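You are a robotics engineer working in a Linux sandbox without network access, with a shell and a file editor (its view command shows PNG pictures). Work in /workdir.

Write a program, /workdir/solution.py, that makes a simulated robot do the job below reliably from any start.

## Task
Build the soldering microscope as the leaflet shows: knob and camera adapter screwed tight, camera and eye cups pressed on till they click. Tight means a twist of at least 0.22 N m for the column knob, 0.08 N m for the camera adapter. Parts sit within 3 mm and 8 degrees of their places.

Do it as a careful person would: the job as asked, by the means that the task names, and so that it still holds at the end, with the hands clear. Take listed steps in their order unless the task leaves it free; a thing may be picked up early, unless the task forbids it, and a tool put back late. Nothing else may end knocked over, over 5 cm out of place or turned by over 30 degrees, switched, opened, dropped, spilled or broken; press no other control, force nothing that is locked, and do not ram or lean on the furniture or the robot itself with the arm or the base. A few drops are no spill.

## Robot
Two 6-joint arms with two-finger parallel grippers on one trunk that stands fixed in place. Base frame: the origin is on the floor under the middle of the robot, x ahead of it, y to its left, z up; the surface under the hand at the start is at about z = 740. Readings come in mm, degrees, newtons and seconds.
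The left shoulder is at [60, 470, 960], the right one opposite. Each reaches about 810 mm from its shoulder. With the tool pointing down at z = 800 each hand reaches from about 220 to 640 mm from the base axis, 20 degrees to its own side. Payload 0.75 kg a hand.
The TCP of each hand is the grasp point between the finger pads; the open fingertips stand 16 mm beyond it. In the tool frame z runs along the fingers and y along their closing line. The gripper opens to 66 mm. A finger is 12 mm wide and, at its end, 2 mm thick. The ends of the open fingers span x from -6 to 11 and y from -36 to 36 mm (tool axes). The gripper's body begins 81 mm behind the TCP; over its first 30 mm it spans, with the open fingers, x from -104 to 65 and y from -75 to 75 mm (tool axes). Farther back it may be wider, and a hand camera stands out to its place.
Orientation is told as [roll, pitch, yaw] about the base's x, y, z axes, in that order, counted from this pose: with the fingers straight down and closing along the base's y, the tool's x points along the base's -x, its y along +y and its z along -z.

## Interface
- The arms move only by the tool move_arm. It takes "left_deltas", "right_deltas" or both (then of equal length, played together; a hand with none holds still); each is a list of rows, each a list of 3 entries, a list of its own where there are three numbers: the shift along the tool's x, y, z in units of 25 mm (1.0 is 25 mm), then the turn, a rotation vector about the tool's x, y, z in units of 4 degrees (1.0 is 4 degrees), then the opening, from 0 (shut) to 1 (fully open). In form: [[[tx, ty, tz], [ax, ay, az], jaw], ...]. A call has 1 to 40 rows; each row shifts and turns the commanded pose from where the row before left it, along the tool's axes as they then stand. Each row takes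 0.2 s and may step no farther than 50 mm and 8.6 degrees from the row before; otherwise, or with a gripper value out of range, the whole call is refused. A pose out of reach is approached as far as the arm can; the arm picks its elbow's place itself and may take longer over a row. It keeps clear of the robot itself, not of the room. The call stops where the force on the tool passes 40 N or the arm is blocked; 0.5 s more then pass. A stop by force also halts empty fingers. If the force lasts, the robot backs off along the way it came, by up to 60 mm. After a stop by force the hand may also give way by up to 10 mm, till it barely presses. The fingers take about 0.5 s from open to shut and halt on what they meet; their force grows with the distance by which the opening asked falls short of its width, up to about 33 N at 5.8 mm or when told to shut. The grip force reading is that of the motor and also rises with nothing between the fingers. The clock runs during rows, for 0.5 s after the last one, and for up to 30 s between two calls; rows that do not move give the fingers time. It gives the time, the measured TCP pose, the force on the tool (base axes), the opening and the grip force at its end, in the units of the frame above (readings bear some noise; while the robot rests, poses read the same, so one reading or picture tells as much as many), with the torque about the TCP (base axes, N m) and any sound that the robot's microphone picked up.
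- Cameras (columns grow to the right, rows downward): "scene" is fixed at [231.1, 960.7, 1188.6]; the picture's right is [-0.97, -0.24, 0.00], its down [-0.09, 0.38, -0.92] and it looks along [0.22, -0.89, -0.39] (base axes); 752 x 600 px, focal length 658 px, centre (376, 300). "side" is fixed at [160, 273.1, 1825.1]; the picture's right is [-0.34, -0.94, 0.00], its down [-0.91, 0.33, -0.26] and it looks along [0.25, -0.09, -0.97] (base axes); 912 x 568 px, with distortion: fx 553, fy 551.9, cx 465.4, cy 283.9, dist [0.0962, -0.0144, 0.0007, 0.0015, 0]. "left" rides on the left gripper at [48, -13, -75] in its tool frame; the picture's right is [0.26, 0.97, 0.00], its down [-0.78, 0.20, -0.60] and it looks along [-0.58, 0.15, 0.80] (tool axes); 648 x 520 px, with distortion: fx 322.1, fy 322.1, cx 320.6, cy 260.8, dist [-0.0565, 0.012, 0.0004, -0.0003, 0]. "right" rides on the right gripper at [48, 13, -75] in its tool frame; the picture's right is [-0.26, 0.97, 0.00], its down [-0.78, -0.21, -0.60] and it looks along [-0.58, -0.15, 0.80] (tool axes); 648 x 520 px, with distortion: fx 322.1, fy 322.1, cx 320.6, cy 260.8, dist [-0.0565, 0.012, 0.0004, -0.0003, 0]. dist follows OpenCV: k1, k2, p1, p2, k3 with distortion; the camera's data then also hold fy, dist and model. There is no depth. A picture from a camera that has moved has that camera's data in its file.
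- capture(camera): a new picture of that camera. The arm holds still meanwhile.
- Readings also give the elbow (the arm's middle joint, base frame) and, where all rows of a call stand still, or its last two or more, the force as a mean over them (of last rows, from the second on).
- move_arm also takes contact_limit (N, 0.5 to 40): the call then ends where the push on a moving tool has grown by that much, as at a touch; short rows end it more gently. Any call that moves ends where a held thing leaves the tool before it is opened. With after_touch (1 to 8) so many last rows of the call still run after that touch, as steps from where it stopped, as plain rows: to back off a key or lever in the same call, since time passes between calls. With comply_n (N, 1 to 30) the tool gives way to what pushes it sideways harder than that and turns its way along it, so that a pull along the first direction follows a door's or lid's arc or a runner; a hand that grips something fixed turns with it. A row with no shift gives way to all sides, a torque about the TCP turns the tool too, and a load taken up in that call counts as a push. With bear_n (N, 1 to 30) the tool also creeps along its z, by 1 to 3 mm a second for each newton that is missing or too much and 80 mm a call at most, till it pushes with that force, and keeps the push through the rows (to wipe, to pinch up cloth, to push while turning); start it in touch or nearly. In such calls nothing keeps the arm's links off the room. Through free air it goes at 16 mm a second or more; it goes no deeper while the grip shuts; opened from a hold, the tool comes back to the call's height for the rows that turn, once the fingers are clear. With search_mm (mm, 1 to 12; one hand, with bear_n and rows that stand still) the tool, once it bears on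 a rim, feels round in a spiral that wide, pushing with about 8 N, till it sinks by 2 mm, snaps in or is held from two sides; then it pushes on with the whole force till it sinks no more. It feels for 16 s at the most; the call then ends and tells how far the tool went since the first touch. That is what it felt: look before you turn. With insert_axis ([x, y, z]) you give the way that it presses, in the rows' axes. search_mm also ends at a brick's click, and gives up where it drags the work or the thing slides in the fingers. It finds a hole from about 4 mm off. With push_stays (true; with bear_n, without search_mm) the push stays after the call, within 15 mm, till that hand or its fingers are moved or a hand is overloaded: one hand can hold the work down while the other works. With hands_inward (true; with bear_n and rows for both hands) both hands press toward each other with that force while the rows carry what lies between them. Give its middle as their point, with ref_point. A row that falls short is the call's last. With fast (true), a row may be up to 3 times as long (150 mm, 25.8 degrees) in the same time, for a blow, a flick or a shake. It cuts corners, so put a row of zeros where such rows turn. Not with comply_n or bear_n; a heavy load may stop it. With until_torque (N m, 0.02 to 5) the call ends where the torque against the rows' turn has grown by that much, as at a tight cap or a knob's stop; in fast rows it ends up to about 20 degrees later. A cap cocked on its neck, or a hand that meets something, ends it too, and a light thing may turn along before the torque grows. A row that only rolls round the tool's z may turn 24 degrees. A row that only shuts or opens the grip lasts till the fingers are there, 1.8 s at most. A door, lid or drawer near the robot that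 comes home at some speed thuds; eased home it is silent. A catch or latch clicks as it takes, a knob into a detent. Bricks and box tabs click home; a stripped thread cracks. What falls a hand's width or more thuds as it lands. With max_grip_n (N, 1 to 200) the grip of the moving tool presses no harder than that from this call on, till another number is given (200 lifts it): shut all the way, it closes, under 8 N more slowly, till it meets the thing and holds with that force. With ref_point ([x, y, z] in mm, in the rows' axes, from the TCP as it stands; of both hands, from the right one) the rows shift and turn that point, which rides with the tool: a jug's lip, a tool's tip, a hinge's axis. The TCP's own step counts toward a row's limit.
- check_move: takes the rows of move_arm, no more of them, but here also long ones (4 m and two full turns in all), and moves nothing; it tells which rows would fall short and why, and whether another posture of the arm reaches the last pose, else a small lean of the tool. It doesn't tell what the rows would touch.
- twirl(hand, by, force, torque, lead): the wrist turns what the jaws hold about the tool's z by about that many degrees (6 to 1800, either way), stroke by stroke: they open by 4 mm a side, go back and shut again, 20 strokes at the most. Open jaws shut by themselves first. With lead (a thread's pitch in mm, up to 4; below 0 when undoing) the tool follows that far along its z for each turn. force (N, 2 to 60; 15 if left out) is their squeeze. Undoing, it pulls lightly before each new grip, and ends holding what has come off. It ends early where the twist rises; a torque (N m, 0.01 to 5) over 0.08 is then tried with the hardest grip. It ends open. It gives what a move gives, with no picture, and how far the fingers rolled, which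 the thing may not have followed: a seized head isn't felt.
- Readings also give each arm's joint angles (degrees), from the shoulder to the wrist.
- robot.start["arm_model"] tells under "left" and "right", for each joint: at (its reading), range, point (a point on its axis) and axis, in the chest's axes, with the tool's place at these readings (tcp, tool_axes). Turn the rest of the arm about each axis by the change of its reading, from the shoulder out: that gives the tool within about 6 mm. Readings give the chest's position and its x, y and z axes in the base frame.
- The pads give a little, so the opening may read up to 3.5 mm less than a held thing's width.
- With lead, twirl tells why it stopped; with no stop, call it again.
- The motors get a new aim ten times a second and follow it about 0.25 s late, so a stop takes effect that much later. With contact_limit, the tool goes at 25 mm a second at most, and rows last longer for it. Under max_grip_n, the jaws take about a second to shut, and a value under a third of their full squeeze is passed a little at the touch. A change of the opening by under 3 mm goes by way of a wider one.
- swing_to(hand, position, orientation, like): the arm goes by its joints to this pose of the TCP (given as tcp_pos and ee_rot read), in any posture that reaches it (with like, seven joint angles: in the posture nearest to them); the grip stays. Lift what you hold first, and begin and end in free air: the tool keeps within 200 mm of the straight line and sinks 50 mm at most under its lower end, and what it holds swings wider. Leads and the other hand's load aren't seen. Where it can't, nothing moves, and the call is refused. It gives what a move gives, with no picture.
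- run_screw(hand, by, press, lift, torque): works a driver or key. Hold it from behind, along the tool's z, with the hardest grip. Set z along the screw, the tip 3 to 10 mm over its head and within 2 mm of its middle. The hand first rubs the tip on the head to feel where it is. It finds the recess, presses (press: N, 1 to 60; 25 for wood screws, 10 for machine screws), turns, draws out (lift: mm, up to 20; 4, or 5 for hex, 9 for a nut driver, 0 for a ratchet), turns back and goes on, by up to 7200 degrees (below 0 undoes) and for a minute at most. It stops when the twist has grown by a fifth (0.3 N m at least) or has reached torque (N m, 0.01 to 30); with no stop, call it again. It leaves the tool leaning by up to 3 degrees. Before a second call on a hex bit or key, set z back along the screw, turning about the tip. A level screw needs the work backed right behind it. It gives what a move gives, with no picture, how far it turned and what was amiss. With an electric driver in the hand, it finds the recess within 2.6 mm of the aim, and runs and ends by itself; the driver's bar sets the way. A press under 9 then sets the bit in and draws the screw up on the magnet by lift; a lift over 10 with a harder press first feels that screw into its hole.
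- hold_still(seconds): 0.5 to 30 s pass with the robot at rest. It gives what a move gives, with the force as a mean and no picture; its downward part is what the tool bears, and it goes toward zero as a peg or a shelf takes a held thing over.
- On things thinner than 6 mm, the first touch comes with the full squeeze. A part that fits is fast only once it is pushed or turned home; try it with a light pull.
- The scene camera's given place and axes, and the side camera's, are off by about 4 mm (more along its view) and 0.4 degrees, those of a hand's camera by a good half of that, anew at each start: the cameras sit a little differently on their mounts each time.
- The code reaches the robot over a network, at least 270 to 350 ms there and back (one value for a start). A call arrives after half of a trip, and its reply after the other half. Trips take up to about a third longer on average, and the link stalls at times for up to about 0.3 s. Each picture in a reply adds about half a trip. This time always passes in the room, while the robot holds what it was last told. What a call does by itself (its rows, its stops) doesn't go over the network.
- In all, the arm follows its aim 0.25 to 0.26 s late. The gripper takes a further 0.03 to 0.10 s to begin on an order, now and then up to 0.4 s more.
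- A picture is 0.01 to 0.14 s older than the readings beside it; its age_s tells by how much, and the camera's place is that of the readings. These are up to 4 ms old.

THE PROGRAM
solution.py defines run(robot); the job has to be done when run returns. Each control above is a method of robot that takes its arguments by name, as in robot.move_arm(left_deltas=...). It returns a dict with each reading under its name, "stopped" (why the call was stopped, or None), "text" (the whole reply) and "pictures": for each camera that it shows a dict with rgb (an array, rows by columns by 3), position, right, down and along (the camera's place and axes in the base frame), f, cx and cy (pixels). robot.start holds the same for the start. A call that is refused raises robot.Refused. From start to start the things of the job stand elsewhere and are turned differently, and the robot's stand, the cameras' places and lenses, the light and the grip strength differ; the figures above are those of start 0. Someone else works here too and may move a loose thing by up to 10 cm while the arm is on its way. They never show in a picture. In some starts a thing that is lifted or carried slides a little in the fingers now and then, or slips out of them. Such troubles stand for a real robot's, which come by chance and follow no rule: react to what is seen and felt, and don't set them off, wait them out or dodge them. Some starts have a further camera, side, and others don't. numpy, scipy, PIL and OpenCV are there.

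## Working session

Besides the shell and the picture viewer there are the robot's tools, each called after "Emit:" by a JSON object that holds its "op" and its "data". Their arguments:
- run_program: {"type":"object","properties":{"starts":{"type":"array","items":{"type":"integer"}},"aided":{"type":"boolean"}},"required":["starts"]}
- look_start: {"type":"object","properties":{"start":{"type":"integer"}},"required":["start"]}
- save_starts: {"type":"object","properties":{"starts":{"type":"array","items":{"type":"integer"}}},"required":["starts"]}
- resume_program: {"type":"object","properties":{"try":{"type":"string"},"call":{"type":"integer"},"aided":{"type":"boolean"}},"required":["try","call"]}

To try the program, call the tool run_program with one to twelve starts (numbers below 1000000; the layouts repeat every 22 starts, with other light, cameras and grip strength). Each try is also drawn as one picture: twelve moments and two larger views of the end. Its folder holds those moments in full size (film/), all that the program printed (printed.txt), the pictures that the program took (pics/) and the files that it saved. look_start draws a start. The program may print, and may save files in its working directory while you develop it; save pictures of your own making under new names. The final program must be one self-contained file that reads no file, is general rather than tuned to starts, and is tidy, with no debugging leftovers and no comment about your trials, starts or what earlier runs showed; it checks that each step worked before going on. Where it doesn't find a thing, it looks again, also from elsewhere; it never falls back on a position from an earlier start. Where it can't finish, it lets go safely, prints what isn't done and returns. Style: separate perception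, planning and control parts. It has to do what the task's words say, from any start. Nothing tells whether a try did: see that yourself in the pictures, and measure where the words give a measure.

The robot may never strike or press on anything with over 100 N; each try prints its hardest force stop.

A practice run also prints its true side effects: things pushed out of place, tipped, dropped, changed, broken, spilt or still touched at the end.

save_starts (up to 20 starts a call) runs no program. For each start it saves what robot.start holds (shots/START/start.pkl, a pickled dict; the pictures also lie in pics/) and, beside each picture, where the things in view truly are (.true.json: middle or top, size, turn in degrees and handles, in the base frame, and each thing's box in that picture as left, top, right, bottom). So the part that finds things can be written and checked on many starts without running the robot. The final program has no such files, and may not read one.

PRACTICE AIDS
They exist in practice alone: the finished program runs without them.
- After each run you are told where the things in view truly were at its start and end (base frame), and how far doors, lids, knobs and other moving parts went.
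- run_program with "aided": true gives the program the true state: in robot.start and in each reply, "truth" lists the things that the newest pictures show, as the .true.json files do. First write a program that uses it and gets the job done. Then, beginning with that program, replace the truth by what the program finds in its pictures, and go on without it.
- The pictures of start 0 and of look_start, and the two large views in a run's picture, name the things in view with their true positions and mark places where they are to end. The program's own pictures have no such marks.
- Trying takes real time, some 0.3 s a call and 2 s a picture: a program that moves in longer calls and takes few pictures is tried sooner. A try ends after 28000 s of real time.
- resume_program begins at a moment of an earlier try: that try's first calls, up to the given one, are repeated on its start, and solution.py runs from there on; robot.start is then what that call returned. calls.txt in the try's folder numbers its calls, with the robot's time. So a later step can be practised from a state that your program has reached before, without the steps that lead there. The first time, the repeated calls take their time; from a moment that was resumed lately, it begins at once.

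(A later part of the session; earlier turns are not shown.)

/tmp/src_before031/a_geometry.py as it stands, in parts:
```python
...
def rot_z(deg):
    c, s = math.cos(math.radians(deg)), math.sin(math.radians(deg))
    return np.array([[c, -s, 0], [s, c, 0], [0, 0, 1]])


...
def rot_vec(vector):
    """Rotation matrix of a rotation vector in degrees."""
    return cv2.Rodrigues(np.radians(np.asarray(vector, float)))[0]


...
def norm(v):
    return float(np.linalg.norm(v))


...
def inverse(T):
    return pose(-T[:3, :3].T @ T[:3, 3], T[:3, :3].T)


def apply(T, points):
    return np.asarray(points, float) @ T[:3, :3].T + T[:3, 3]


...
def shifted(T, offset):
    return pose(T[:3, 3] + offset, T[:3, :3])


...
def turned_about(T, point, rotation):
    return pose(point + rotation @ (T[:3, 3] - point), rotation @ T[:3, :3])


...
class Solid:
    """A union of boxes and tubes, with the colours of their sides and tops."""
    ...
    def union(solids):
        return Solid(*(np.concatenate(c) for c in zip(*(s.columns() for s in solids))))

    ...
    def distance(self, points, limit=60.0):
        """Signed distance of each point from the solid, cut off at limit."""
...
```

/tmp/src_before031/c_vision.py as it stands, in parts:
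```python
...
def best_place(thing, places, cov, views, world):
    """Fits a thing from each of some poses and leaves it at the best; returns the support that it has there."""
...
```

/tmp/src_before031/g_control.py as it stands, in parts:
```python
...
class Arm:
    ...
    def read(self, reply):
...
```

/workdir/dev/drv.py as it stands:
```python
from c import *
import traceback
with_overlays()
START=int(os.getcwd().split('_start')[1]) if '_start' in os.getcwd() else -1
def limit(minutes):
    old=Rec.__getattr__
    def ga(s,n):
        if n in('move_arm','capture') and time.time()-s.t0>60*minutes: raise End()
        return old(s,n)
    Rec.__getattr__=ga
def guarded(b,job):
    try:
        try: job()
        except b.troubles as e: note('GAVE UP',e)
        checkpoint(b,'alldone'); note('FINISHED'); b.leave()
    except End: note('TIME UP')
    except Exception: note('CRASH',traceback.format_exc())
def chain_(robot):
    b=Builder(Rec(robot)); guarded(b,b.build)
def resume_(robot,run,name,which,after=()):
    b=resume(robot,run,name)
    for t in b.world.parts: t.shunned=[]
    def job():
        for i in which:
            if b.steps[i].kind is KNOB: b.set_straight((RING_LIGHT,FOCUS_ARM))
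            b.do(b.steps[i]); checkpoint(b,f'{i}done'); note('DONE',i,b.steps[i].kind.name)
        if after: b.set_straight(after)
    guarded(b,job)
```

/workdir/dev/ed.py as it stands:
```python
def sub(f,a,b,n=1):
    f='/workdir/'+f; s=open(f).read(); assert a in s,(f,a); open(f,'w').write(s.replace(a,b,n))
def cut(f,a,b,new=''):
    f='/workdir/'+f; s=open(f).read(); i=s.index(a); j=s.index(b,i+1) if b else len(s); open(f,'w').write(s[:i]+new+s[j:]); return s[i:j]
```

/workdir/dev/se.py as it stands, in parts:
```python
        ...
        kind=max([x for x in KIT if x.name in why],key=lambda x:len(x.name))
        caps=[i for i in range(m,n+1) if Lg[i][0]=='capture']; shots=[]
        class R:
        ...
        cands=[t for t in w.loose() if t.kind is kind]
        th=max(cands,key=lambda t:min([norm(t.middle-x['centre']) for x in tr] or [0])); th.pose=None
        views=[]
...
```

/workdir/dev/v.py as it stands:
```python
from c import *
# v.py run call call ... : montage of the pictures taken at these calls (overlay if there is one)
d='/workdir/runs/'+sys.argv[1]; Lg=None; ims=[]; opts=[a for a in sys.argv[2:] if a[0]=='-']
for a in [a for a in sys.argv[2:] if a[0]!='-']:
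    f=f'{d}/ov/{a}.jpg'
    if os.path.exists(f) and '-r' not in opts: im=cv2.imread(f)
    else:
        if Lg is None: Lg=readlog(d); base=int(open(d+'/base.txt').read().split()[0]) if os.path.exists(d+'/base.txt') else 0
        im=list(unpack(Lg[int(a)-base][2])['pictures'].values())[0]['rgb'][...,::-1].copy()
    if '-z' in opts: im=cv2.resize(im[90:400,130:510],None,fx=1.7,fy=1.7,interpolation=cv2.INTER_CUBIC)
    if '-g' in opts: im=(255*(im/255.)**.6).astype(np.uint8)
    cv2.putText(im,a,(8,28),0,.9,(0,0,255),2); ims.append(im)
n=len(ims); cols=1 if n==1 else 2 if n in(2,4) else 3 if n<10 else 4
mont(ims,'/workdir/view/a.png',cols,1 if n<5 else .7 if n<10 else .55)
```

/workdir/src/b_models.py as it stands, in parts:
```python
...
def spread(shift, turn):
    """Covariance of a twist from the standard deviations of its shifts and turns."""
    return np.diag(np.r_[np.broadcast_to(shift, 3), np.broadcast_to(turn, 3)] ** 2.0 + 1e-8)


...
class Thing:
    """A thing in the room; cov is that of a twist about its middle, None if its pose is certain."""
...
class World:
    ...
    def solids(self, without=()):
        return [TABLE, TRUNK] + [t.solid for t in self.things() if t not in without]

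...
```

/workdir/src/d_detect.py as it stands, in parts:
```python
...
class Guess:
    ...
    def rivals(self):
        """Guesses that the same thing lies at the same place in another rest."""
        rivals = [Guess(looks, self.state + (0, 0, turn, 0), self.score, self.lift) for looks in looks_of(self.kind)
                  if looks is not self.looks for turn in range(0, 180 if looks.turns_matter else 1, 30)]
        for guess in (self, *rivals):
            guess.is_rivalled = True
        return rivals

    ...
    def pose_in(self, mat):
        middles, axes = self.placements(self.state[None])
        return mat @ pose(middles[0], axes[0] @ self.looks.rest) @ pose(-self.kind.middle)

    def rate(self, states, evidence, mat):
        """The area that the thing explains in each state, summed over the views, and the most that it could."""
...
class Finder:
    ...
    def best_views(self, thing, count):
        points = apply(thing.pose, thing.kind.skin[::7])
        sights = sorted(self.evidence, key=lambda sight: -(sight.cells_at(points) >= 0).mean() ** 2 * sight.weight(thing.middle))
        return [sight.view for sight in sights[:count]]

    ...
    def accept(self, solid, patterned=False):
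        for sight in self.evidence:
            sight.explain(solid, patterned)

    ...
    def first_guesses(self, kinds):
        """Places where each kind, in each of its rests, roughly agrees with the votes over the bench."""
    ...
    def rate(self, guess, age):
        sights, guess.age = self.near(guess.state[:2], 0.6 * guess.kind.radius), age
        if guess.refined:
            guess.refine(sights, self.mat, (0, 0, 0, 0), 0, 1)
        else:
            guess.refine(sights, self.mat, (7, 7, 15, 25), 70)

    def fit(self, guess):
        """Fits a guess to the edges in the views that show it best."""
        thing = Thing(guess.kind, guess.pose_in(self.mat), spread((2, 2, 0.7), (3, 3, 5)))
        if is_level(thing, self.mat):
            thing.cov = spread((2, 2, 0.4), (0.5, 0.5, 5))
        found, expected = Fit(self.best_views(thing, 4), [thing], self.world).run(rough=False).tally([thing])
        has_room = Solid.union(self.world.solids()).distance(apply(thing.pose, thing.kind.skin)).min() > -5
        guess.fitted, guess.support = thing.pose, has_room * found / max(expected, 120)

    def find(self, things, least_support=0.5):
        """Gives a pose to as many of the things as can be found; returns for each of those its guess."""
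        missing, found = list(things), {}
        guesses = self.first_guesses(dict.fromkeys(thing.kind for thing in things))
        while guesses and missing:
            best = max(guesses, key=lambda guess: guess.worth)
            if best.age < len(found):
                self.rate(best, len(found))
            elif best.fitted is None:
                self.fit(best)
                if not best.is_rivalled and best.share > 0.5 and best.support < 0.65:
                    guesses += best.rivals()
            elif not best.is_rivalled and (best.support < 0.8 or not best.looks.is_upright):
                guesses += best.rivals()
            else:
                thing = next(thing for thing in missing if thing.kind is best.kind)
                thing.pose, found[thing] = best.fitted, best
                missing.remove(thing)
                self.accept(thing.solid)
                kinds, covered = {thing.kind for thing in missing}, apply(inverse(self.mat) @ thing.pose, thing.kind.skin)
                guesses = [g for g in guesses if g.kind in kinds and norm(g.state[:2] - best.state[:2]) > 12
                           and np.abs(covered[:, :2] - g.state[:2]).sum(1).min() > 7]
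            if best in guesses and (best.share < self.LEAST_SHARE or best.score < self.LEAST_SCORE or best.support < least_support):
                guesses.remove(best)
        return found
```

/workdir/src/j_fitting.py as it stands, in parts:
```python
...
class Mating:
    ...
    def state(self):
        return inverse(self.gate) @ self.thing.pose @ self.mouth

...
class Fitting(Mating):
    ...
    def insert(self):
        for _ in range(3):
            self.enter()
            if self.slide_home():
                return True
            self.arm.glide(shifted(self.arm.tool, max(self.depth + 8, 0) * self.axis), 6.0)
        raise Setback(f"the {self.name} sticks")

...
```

```bash
cd /workdir/dev; python v.py 030_start12 73 75 77 79; sed -n '/^class Thing/,$p' ../src/b_models.py
```

```text
class Thing:
    """A thing in the room; cov is that of a twist about its middle, None if its pose is certain."""

    def __init__(self, kind, where=None, cov=None):
        self.kind, self.pose, self.cov = kind, where, cov
        self.bearer, self.seat, self.riders = None, None, []
        self.shunned, self.is_caught = [], False

    @property
    def seated(self):
        return self.bearer is not None

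    @property
    def stack(self):
        """The thing and all that bears it."""
        return [self] + (self.bearer.stack if self.seated else [])

    @property
    def solid(self):
        return self.kind.solid.placed(self.pose)

    @property
    def middle(self):
        return apply(self.pose, self.kind.middle)

    def move_to(self, where):
        for rider in self.riders:
            rider.move_to(where @ inverse(self.pose) @ rider.pose)
        self.pose = where

    def nudge(self, twist):
        self.move_to(shifted(turned_about(self.pose, self.middle, rot_vec(twist[3:])), twist[:3]))

    def allow(self, cov):
        """Lets the pose be fitted, with the covariance of a twist about the mouth."""
        self.cov = moved_cov(cov, self.pose @ pose(self.kind.mouth), self.middle)

    def swung(self, turn):
        """The thing's pose after a turn about its mouth."""
        return self.pose @ turned_about(pose(), self.kind.mouth, rot_z(turn))

    def seat_on(self, bearer, goal):
        self.bearer, self.seat = bearer, inverse(bearer.pose) @ goal @ pose(self.kind.mouth)
        bearer.riders.append(self)

    def settle(self):
        """Brings a seated thing's pose back within the play of its seat, on which it is free to turn."""
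        seat = self.bearer.pose @ self.seat
        state = inverse(seat) @ self.pose @ pose(self.kind.mouth)
        tilt = swing(UP, state[:3, 2])
        shift = np.r_[limited(state[:2, 3], 0.9), limited(state[2:3, 3], 1.2)]
        self.pose = seat @ pose(shift, rot_vec(limited(vec_of(tilt), 2.5)) @ tilt.T @ state[:3, :3]) @ pose(-self.kind.mouth)


def is_level(thing, mat):
    """Whether a thing stands upright or upside down, all of it on one level."""
    x, y, _ = apply(inverse(mat) @ thing.pose, thing.kind.skin).T
    return abs(thing.pose[2, 2]) > 0.999 and np.ptp(ground_height(x, y)) == 0


class World:
    """What is known about the table and the things on it."""

    def __init__(self):
        self.mat, self.stand, self.leaflet = Thing(MAT), Thing(STAND), Thing(LEAFLET)
        self.parts = [Thing(kind) for kind in KIT]
        self.clutter, self.fixtures = [], None

    def things(self):
        return [t for t in [self.mat, self.stand, self.leaflet] + self.parts if t.pose is not None]

    def seated(self):
        return [t for t in self.parts if t.seated]

    def loose(self):
        return [t for t in self.parts if t.pose is not None and not t.seated and not t.is_caught]

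    def solids(self, without=()):
        return [TABLE, TRUNK] + [t.solid for t in self.things() if t not in without]

    def obstacles(self, without=()):
        return Solid.union(self.solids(without) + self.clutter)

    def loosen(self, thing, shift=2.0):
        """Lets a loose thing's pose be fitted anew, as far as what it rests on allows."""
        level = is_level(thing, self.mat.pose)
        thing.cov = spread((shift, shift, 0.3), (0.3, 0.3, 1.5 * shift)) if level else spread((shift, shift, 0.7 * shift), 1.5 * shift)

    def steady(self, shaken):
        """Lets the stand and the seated parts be fitted anew; after a touch they may have slid or turned."""
        self.stand.cov = spread((1, 1, 0), (0, 0, 0.5)) if shaken else None
        for thing in self.seated():
            thing.allow(spread(0.3, (0.2, 0.2, 2.0 if shaken else 0.4)))

    def map_fixtures(self):
        fixtures = self.obstacles([self.stand, *self.parts])
        self.fixtures = Field((130, -860, TABLE_Z - 8), (850, 760, TABLE_Z + 540), 4.0).plus(fixtures)

    def field(self, without=(), further=()):
        solids = [t.solid for t in [self.stand, *self.parts] if t.pose is not None and t not in without]
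        return self.fixtures.plus(Solid.union(solids + list(further)))
```

View /workdir/view/a.png

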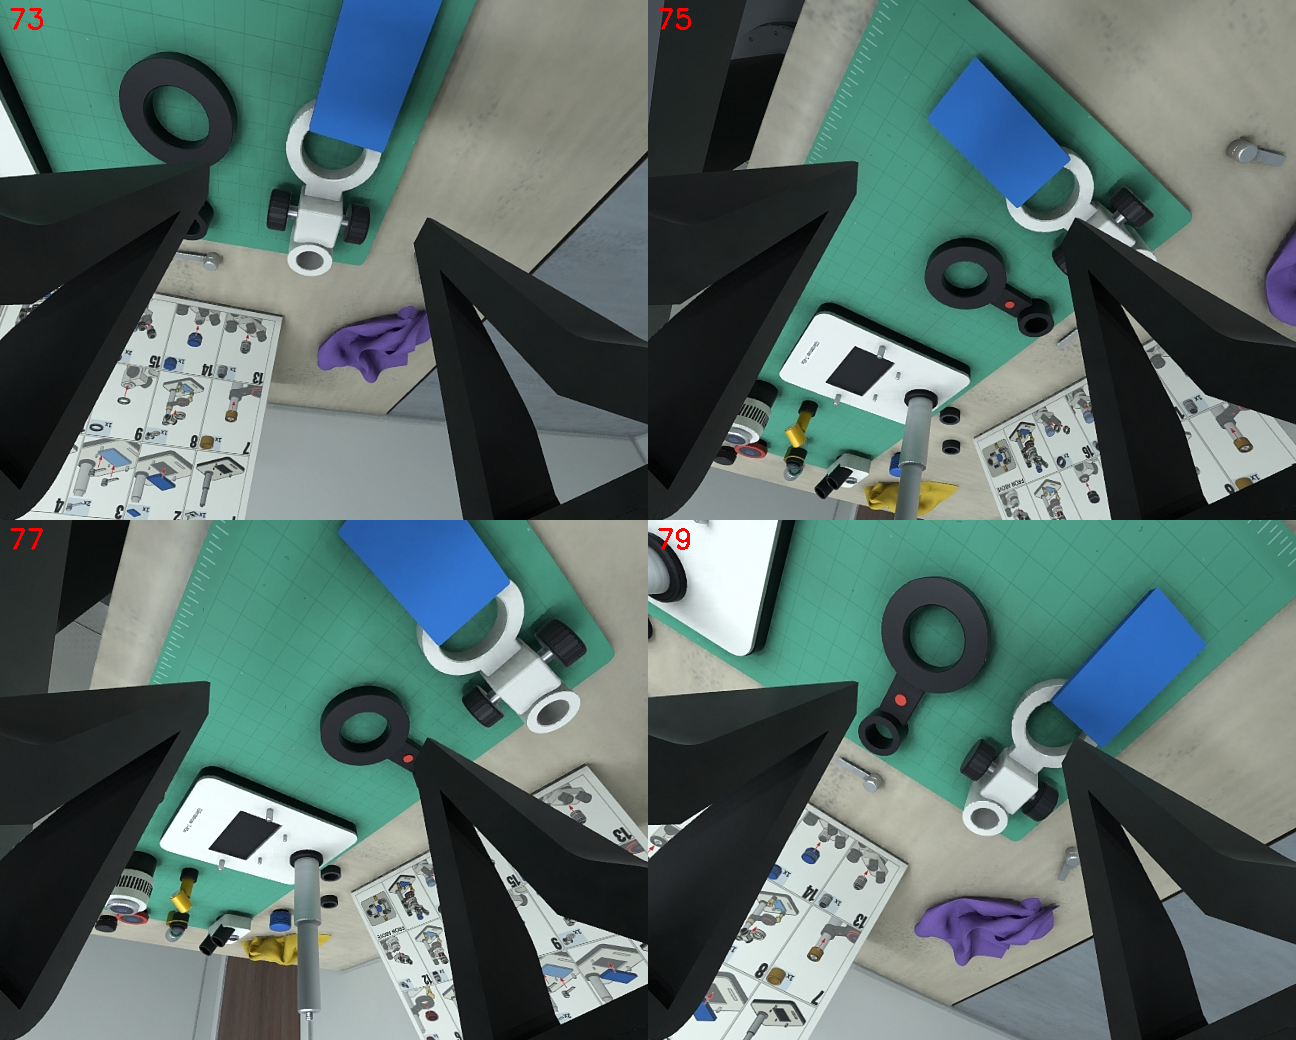

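```bash
cd /workdir; python - <<'EOF'
import sys; sys.path.insert(0,'dev')
from ed import *
f='src/d_detect.py'
cut(f,'    def find(self, things, least_support=0.5):','ZZZZ','') if False else None
s=open(f).read()
i=s.index('    def find(self, things, least_support=0.5):')
s=s[:i]+'''    def fit_leaning(self, guess):
        """Fits a guess anew, as a thing that has come to rest on others."""
        thing, others, places = Thing(guess.kind, guess.pose_in(self.mat)), Solid.union(self.world.solids()), []
        for tilt in [0 * UP] + [rot_z(turn) @ (angle, 0, 0) for angle in (15, 32) for turn in range(0, 360, 45)]:
            tilted = turned_about(thing.pose, thing.middle, rot_vec(tilt))
            skin = apply(tilted, guess.kind.skin[::3])
            places.append(shifted(tilted, UP * next((z for z in range(0, 60, 2) if others.distance(skin + z * UP).min() > -2), 60)))
        places.sort(key=lambda place: apply(place, guess.kind.centre)[2])
        support = best_place(thing, places[:7], spread(4.0, 7.0), self.best_views(thing, 4), self.world)
        guess.fitted, guess.support = thing.pose, support * self.has_room(thing)

    def find(self, things, least_support=0.5):
        """Gives a pose to as many of the things as can be found; returns for each of those its guess."""
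        missing, found, doubtful = list(things), {}, []
        guesses = self.first_guesses(dict.fromkeys(thing.kind for thing in things))

        def take(guess):
            thing = next(thing for thing in missing if thing.kind is guess.kind)
            thing.pose, found[thing] = guess.fitted, guess
            missing.remove(thing)
            self.accept(thing.solid)
            kinds, covered = {thing.kind for thing in missing}, apply(inverse(self.mat) @ thing.pose, thing.kind.skin)
            for rest in (guesses, doubtful):
                rest[:] = [g for g in rest if g.kind in kinds and norm(g.state[:2] - guess.state[:2]) > 12
                           and np.abs(covered[:, :2] - g.state[:2]).sum(1).min() > 7]

        while guesses:
            best = max(guesses, key=lambda guess: guess.worth)
            if best.age < len(found):
                self.rate(best, len(found))
            elif best.fitted is None:
                self.fit(best)
                if not best.is_rivalled and best.share > 0.5 and best.support < 0.65:
                    guesses += best.rivals()
            elif not best.is_rivalled and (best.support < 0.8 or not best.looks.is_upright):
                guesses += best.rivals()
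            else:
                take(best)
            if best in guesses and (best.share < self.LEAST_SHARE or best.score < self.LEAST_SCORE or best.support < least_support):
                guesses.remove(best)
                doubtful += [best] * bool(best.share > 0.3 and best.score > 4 * self.LEAST_SCORE)
        for best in sorted(doubtful, key=lambda guess: -guess.score)[:4]:
            if best in doubtful:
                self.fit_leaning(best)
                if best.support > least_support + 0.05:
                    take(best)
        return found
'''
open(f,'w').write(s)
sub(f,'''        has_room = Solid.union(self.world.solids()).distance(apply(thing.pose, thing.kind.skin)).min() > -5
        guess.fitted, guess.support = thing.pose, has_room * found / max(expected, 120)
''','''        guess.fitted, guess.support = thing.pose, self.has_room(thing) * found / max(expected, 120)
''')
sub(f,'''    def fit(self, guess):
''','''    def has_room(self, thing):
        return Solid.union(self.world.solids()).distance(apply(thing.pose, thing.kind.skin)).min() > -5

    def fit(self, guess):
''')
s=open('dev/se.py').read()
s=s.replace("caps=[i for i in range(m,n+1) if Lg[i][0]=='capture']","caps=[i for i in range(m+1,n+1) if Lg[i][0]=='capture']").replace("th=max(cands,key=lambda t:min([norm(t.middle-x['centre']) for x in tr] or [0]))","th=max(cands,key=lambda t:min([norm(t.middle-x['centre']) for x in tr] or [0]))")
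open('dev/se.py','w').write(s)
EOF
cd dev; timeout 500 python se.py 030_start12 030_start13
```

```text
030_start12 69 stage plate 4 (array([357., 332., 764.]), 13, 24008, np.float64(0.97), np.float64(0.84)) truth {((358.0, 335.0, 765.0), 14)} 5 s
030_start12 264 stage clip 4 (array([426.,  34., 775.]), 1, 1385, np.float64(0.45), np.float64(0.8)) truth {((426.0, -44.0, 775.0), 0), ((427.0, 36.0, 775.0), 0)} 1 s
030_start12 345 spot lamp 4 (array([285., -42., 760.]), 95, 6163, np.float64(0.92), np.float64(0.82)) truth {((403.0, -76.0, 800.0), 0), ((285.0, -41.0, 760.0), 95)} 18 s
030_start13 147 stage clip 4 (array([505., -85., 773.]), 88, 675, np.float64(0.59), np.float64(0.78)) truth {((476.0, -143.0, 775.0), 0), ((505.0, -86.0, 774.0), 90)} 24 s
```

```bash
cd /workdir; cp -r src /tmp/src_run031; rm -f runs/02[0-9]_*/log.pk; cat > solution.py <<'EOF'
import sys; sys.path.insert(0,'/workdir/dev')
from drv import *
limit(122)
def run(robot): chain_(robot)
EOF
cd dev && timeout 250 python fd.py 030_start3; timeout 200 python sim.py 12; head -c 1500 ../runs/030_start0/calls.txt; ls ../runs/030_start0 | head -50; ls ../runs/030_start0/pics | head -4; ls ../runs/030_start0/pics | wc -l
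```

```text
 weakest [('stage clip', 694, np.float64(0.73)), ('camera adapter', 1147, np.float64(0.74)), ('eyepiece', 1460, np.float64(0.87))]
030_start3 cpu 45
== 12
The microscope is built.
moves 437 rows 7047 cpu 64
1 6.4 s move_arm
2 10.2 s move_arm
3 10.4 s capture
4 15.3 s move_arm
5 15.6 s capture
6 18.9 s move_arm
7 19.2 s capture
8 23.3 s move_arm
9 23.6 s capture
10 26.6 s move_arm
11 26.9 s capture
12 31.8 s move_arm
13 32.1 s capture
14 35.6 s move_arm
15 35.9 s capture
16 39.2 s move_arm
17 39.4 s capture
18 42.7 s move_arm
19 43.0 s capture
20 47.5 s move_arm
21 47.8 s capture
22 50.5 s move_arm
23 50.8 s capture
24 54.1 s move_arm
25 54.4 s capture
26 57.8 s move_arm
27 58.1 s capture
28 62.2 s move_arm
29 62.5 s capture
30 68.5 s move_arm
31 73.9 s move_arm
32 74.2 s capture
33 77.9 s move_arm
34 78.2 s capture
35 81.3 s move_arm
36 81.6 s capture
37 84.6 s move_arm
38 84.9 s capture
39 89.8 s move_arm
40 90.1 s capture
41 93.0 s move_arm
42 93.3 s capture
43 97.4 s move_arm
44 97.7 s capture
45 101.4 s move_arm
46 101.6 s capture
47 104.5 s move_arm
48 104.8 s capture
49 110.5 s move_arm
50 110.8 s capture
51 114.1 s move_arm
52 114.4 s capture
53 118.1 s move_arm
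54 118.4 s capture
55 122.4 s move_arm
56 122.7 s capture
57 126.4 s move_arm
58 126.7 s capture
59 151.7 s move_arm
60 155.8 s move_arm
61 156.0 s capture
62 161.0 s move_arm
63 164.6 s move_arm
64 164.9 s capture
65 169.3 s move_arm
66 171.5 s move_arm
67 174.1 s move_arm
68 174.4 s capture
69 180.2 s move_arm
70 180.4 s capture
71 187.6 s move_arm
72 191.2 s move_arm
73 191.4 s capture
74 191.9 s capture
75 196.4 s move_arm
76 196.7 s capture
77 197.2 s capture
78 201.6 s move_arm
79 205.2 s move_arm
80 205.5 scalls.txt
film
film.png
lite.pk
log.pk
notes.txt
ov
pics
printed.txt
solution.py
state_0done.pk
state_10done.pk
state_11done.pk
state_12done.pk
state_13done.pk
state_14done.pk
state_15done.pk
state_16done.pk
state_17done.pk
state_18done.pk
state_1done.pk
state_2done.pk
state_3done.pk
state_4done.pk
state_5done.pk
state_6done.pk
state_7done.pk
state_8done.pk
state_9done.pk
state_alldone.pk
state_stock.pk
states.txt
times.txt
000_left.json
000_left.png
000_right.json
000_right.png
758
```

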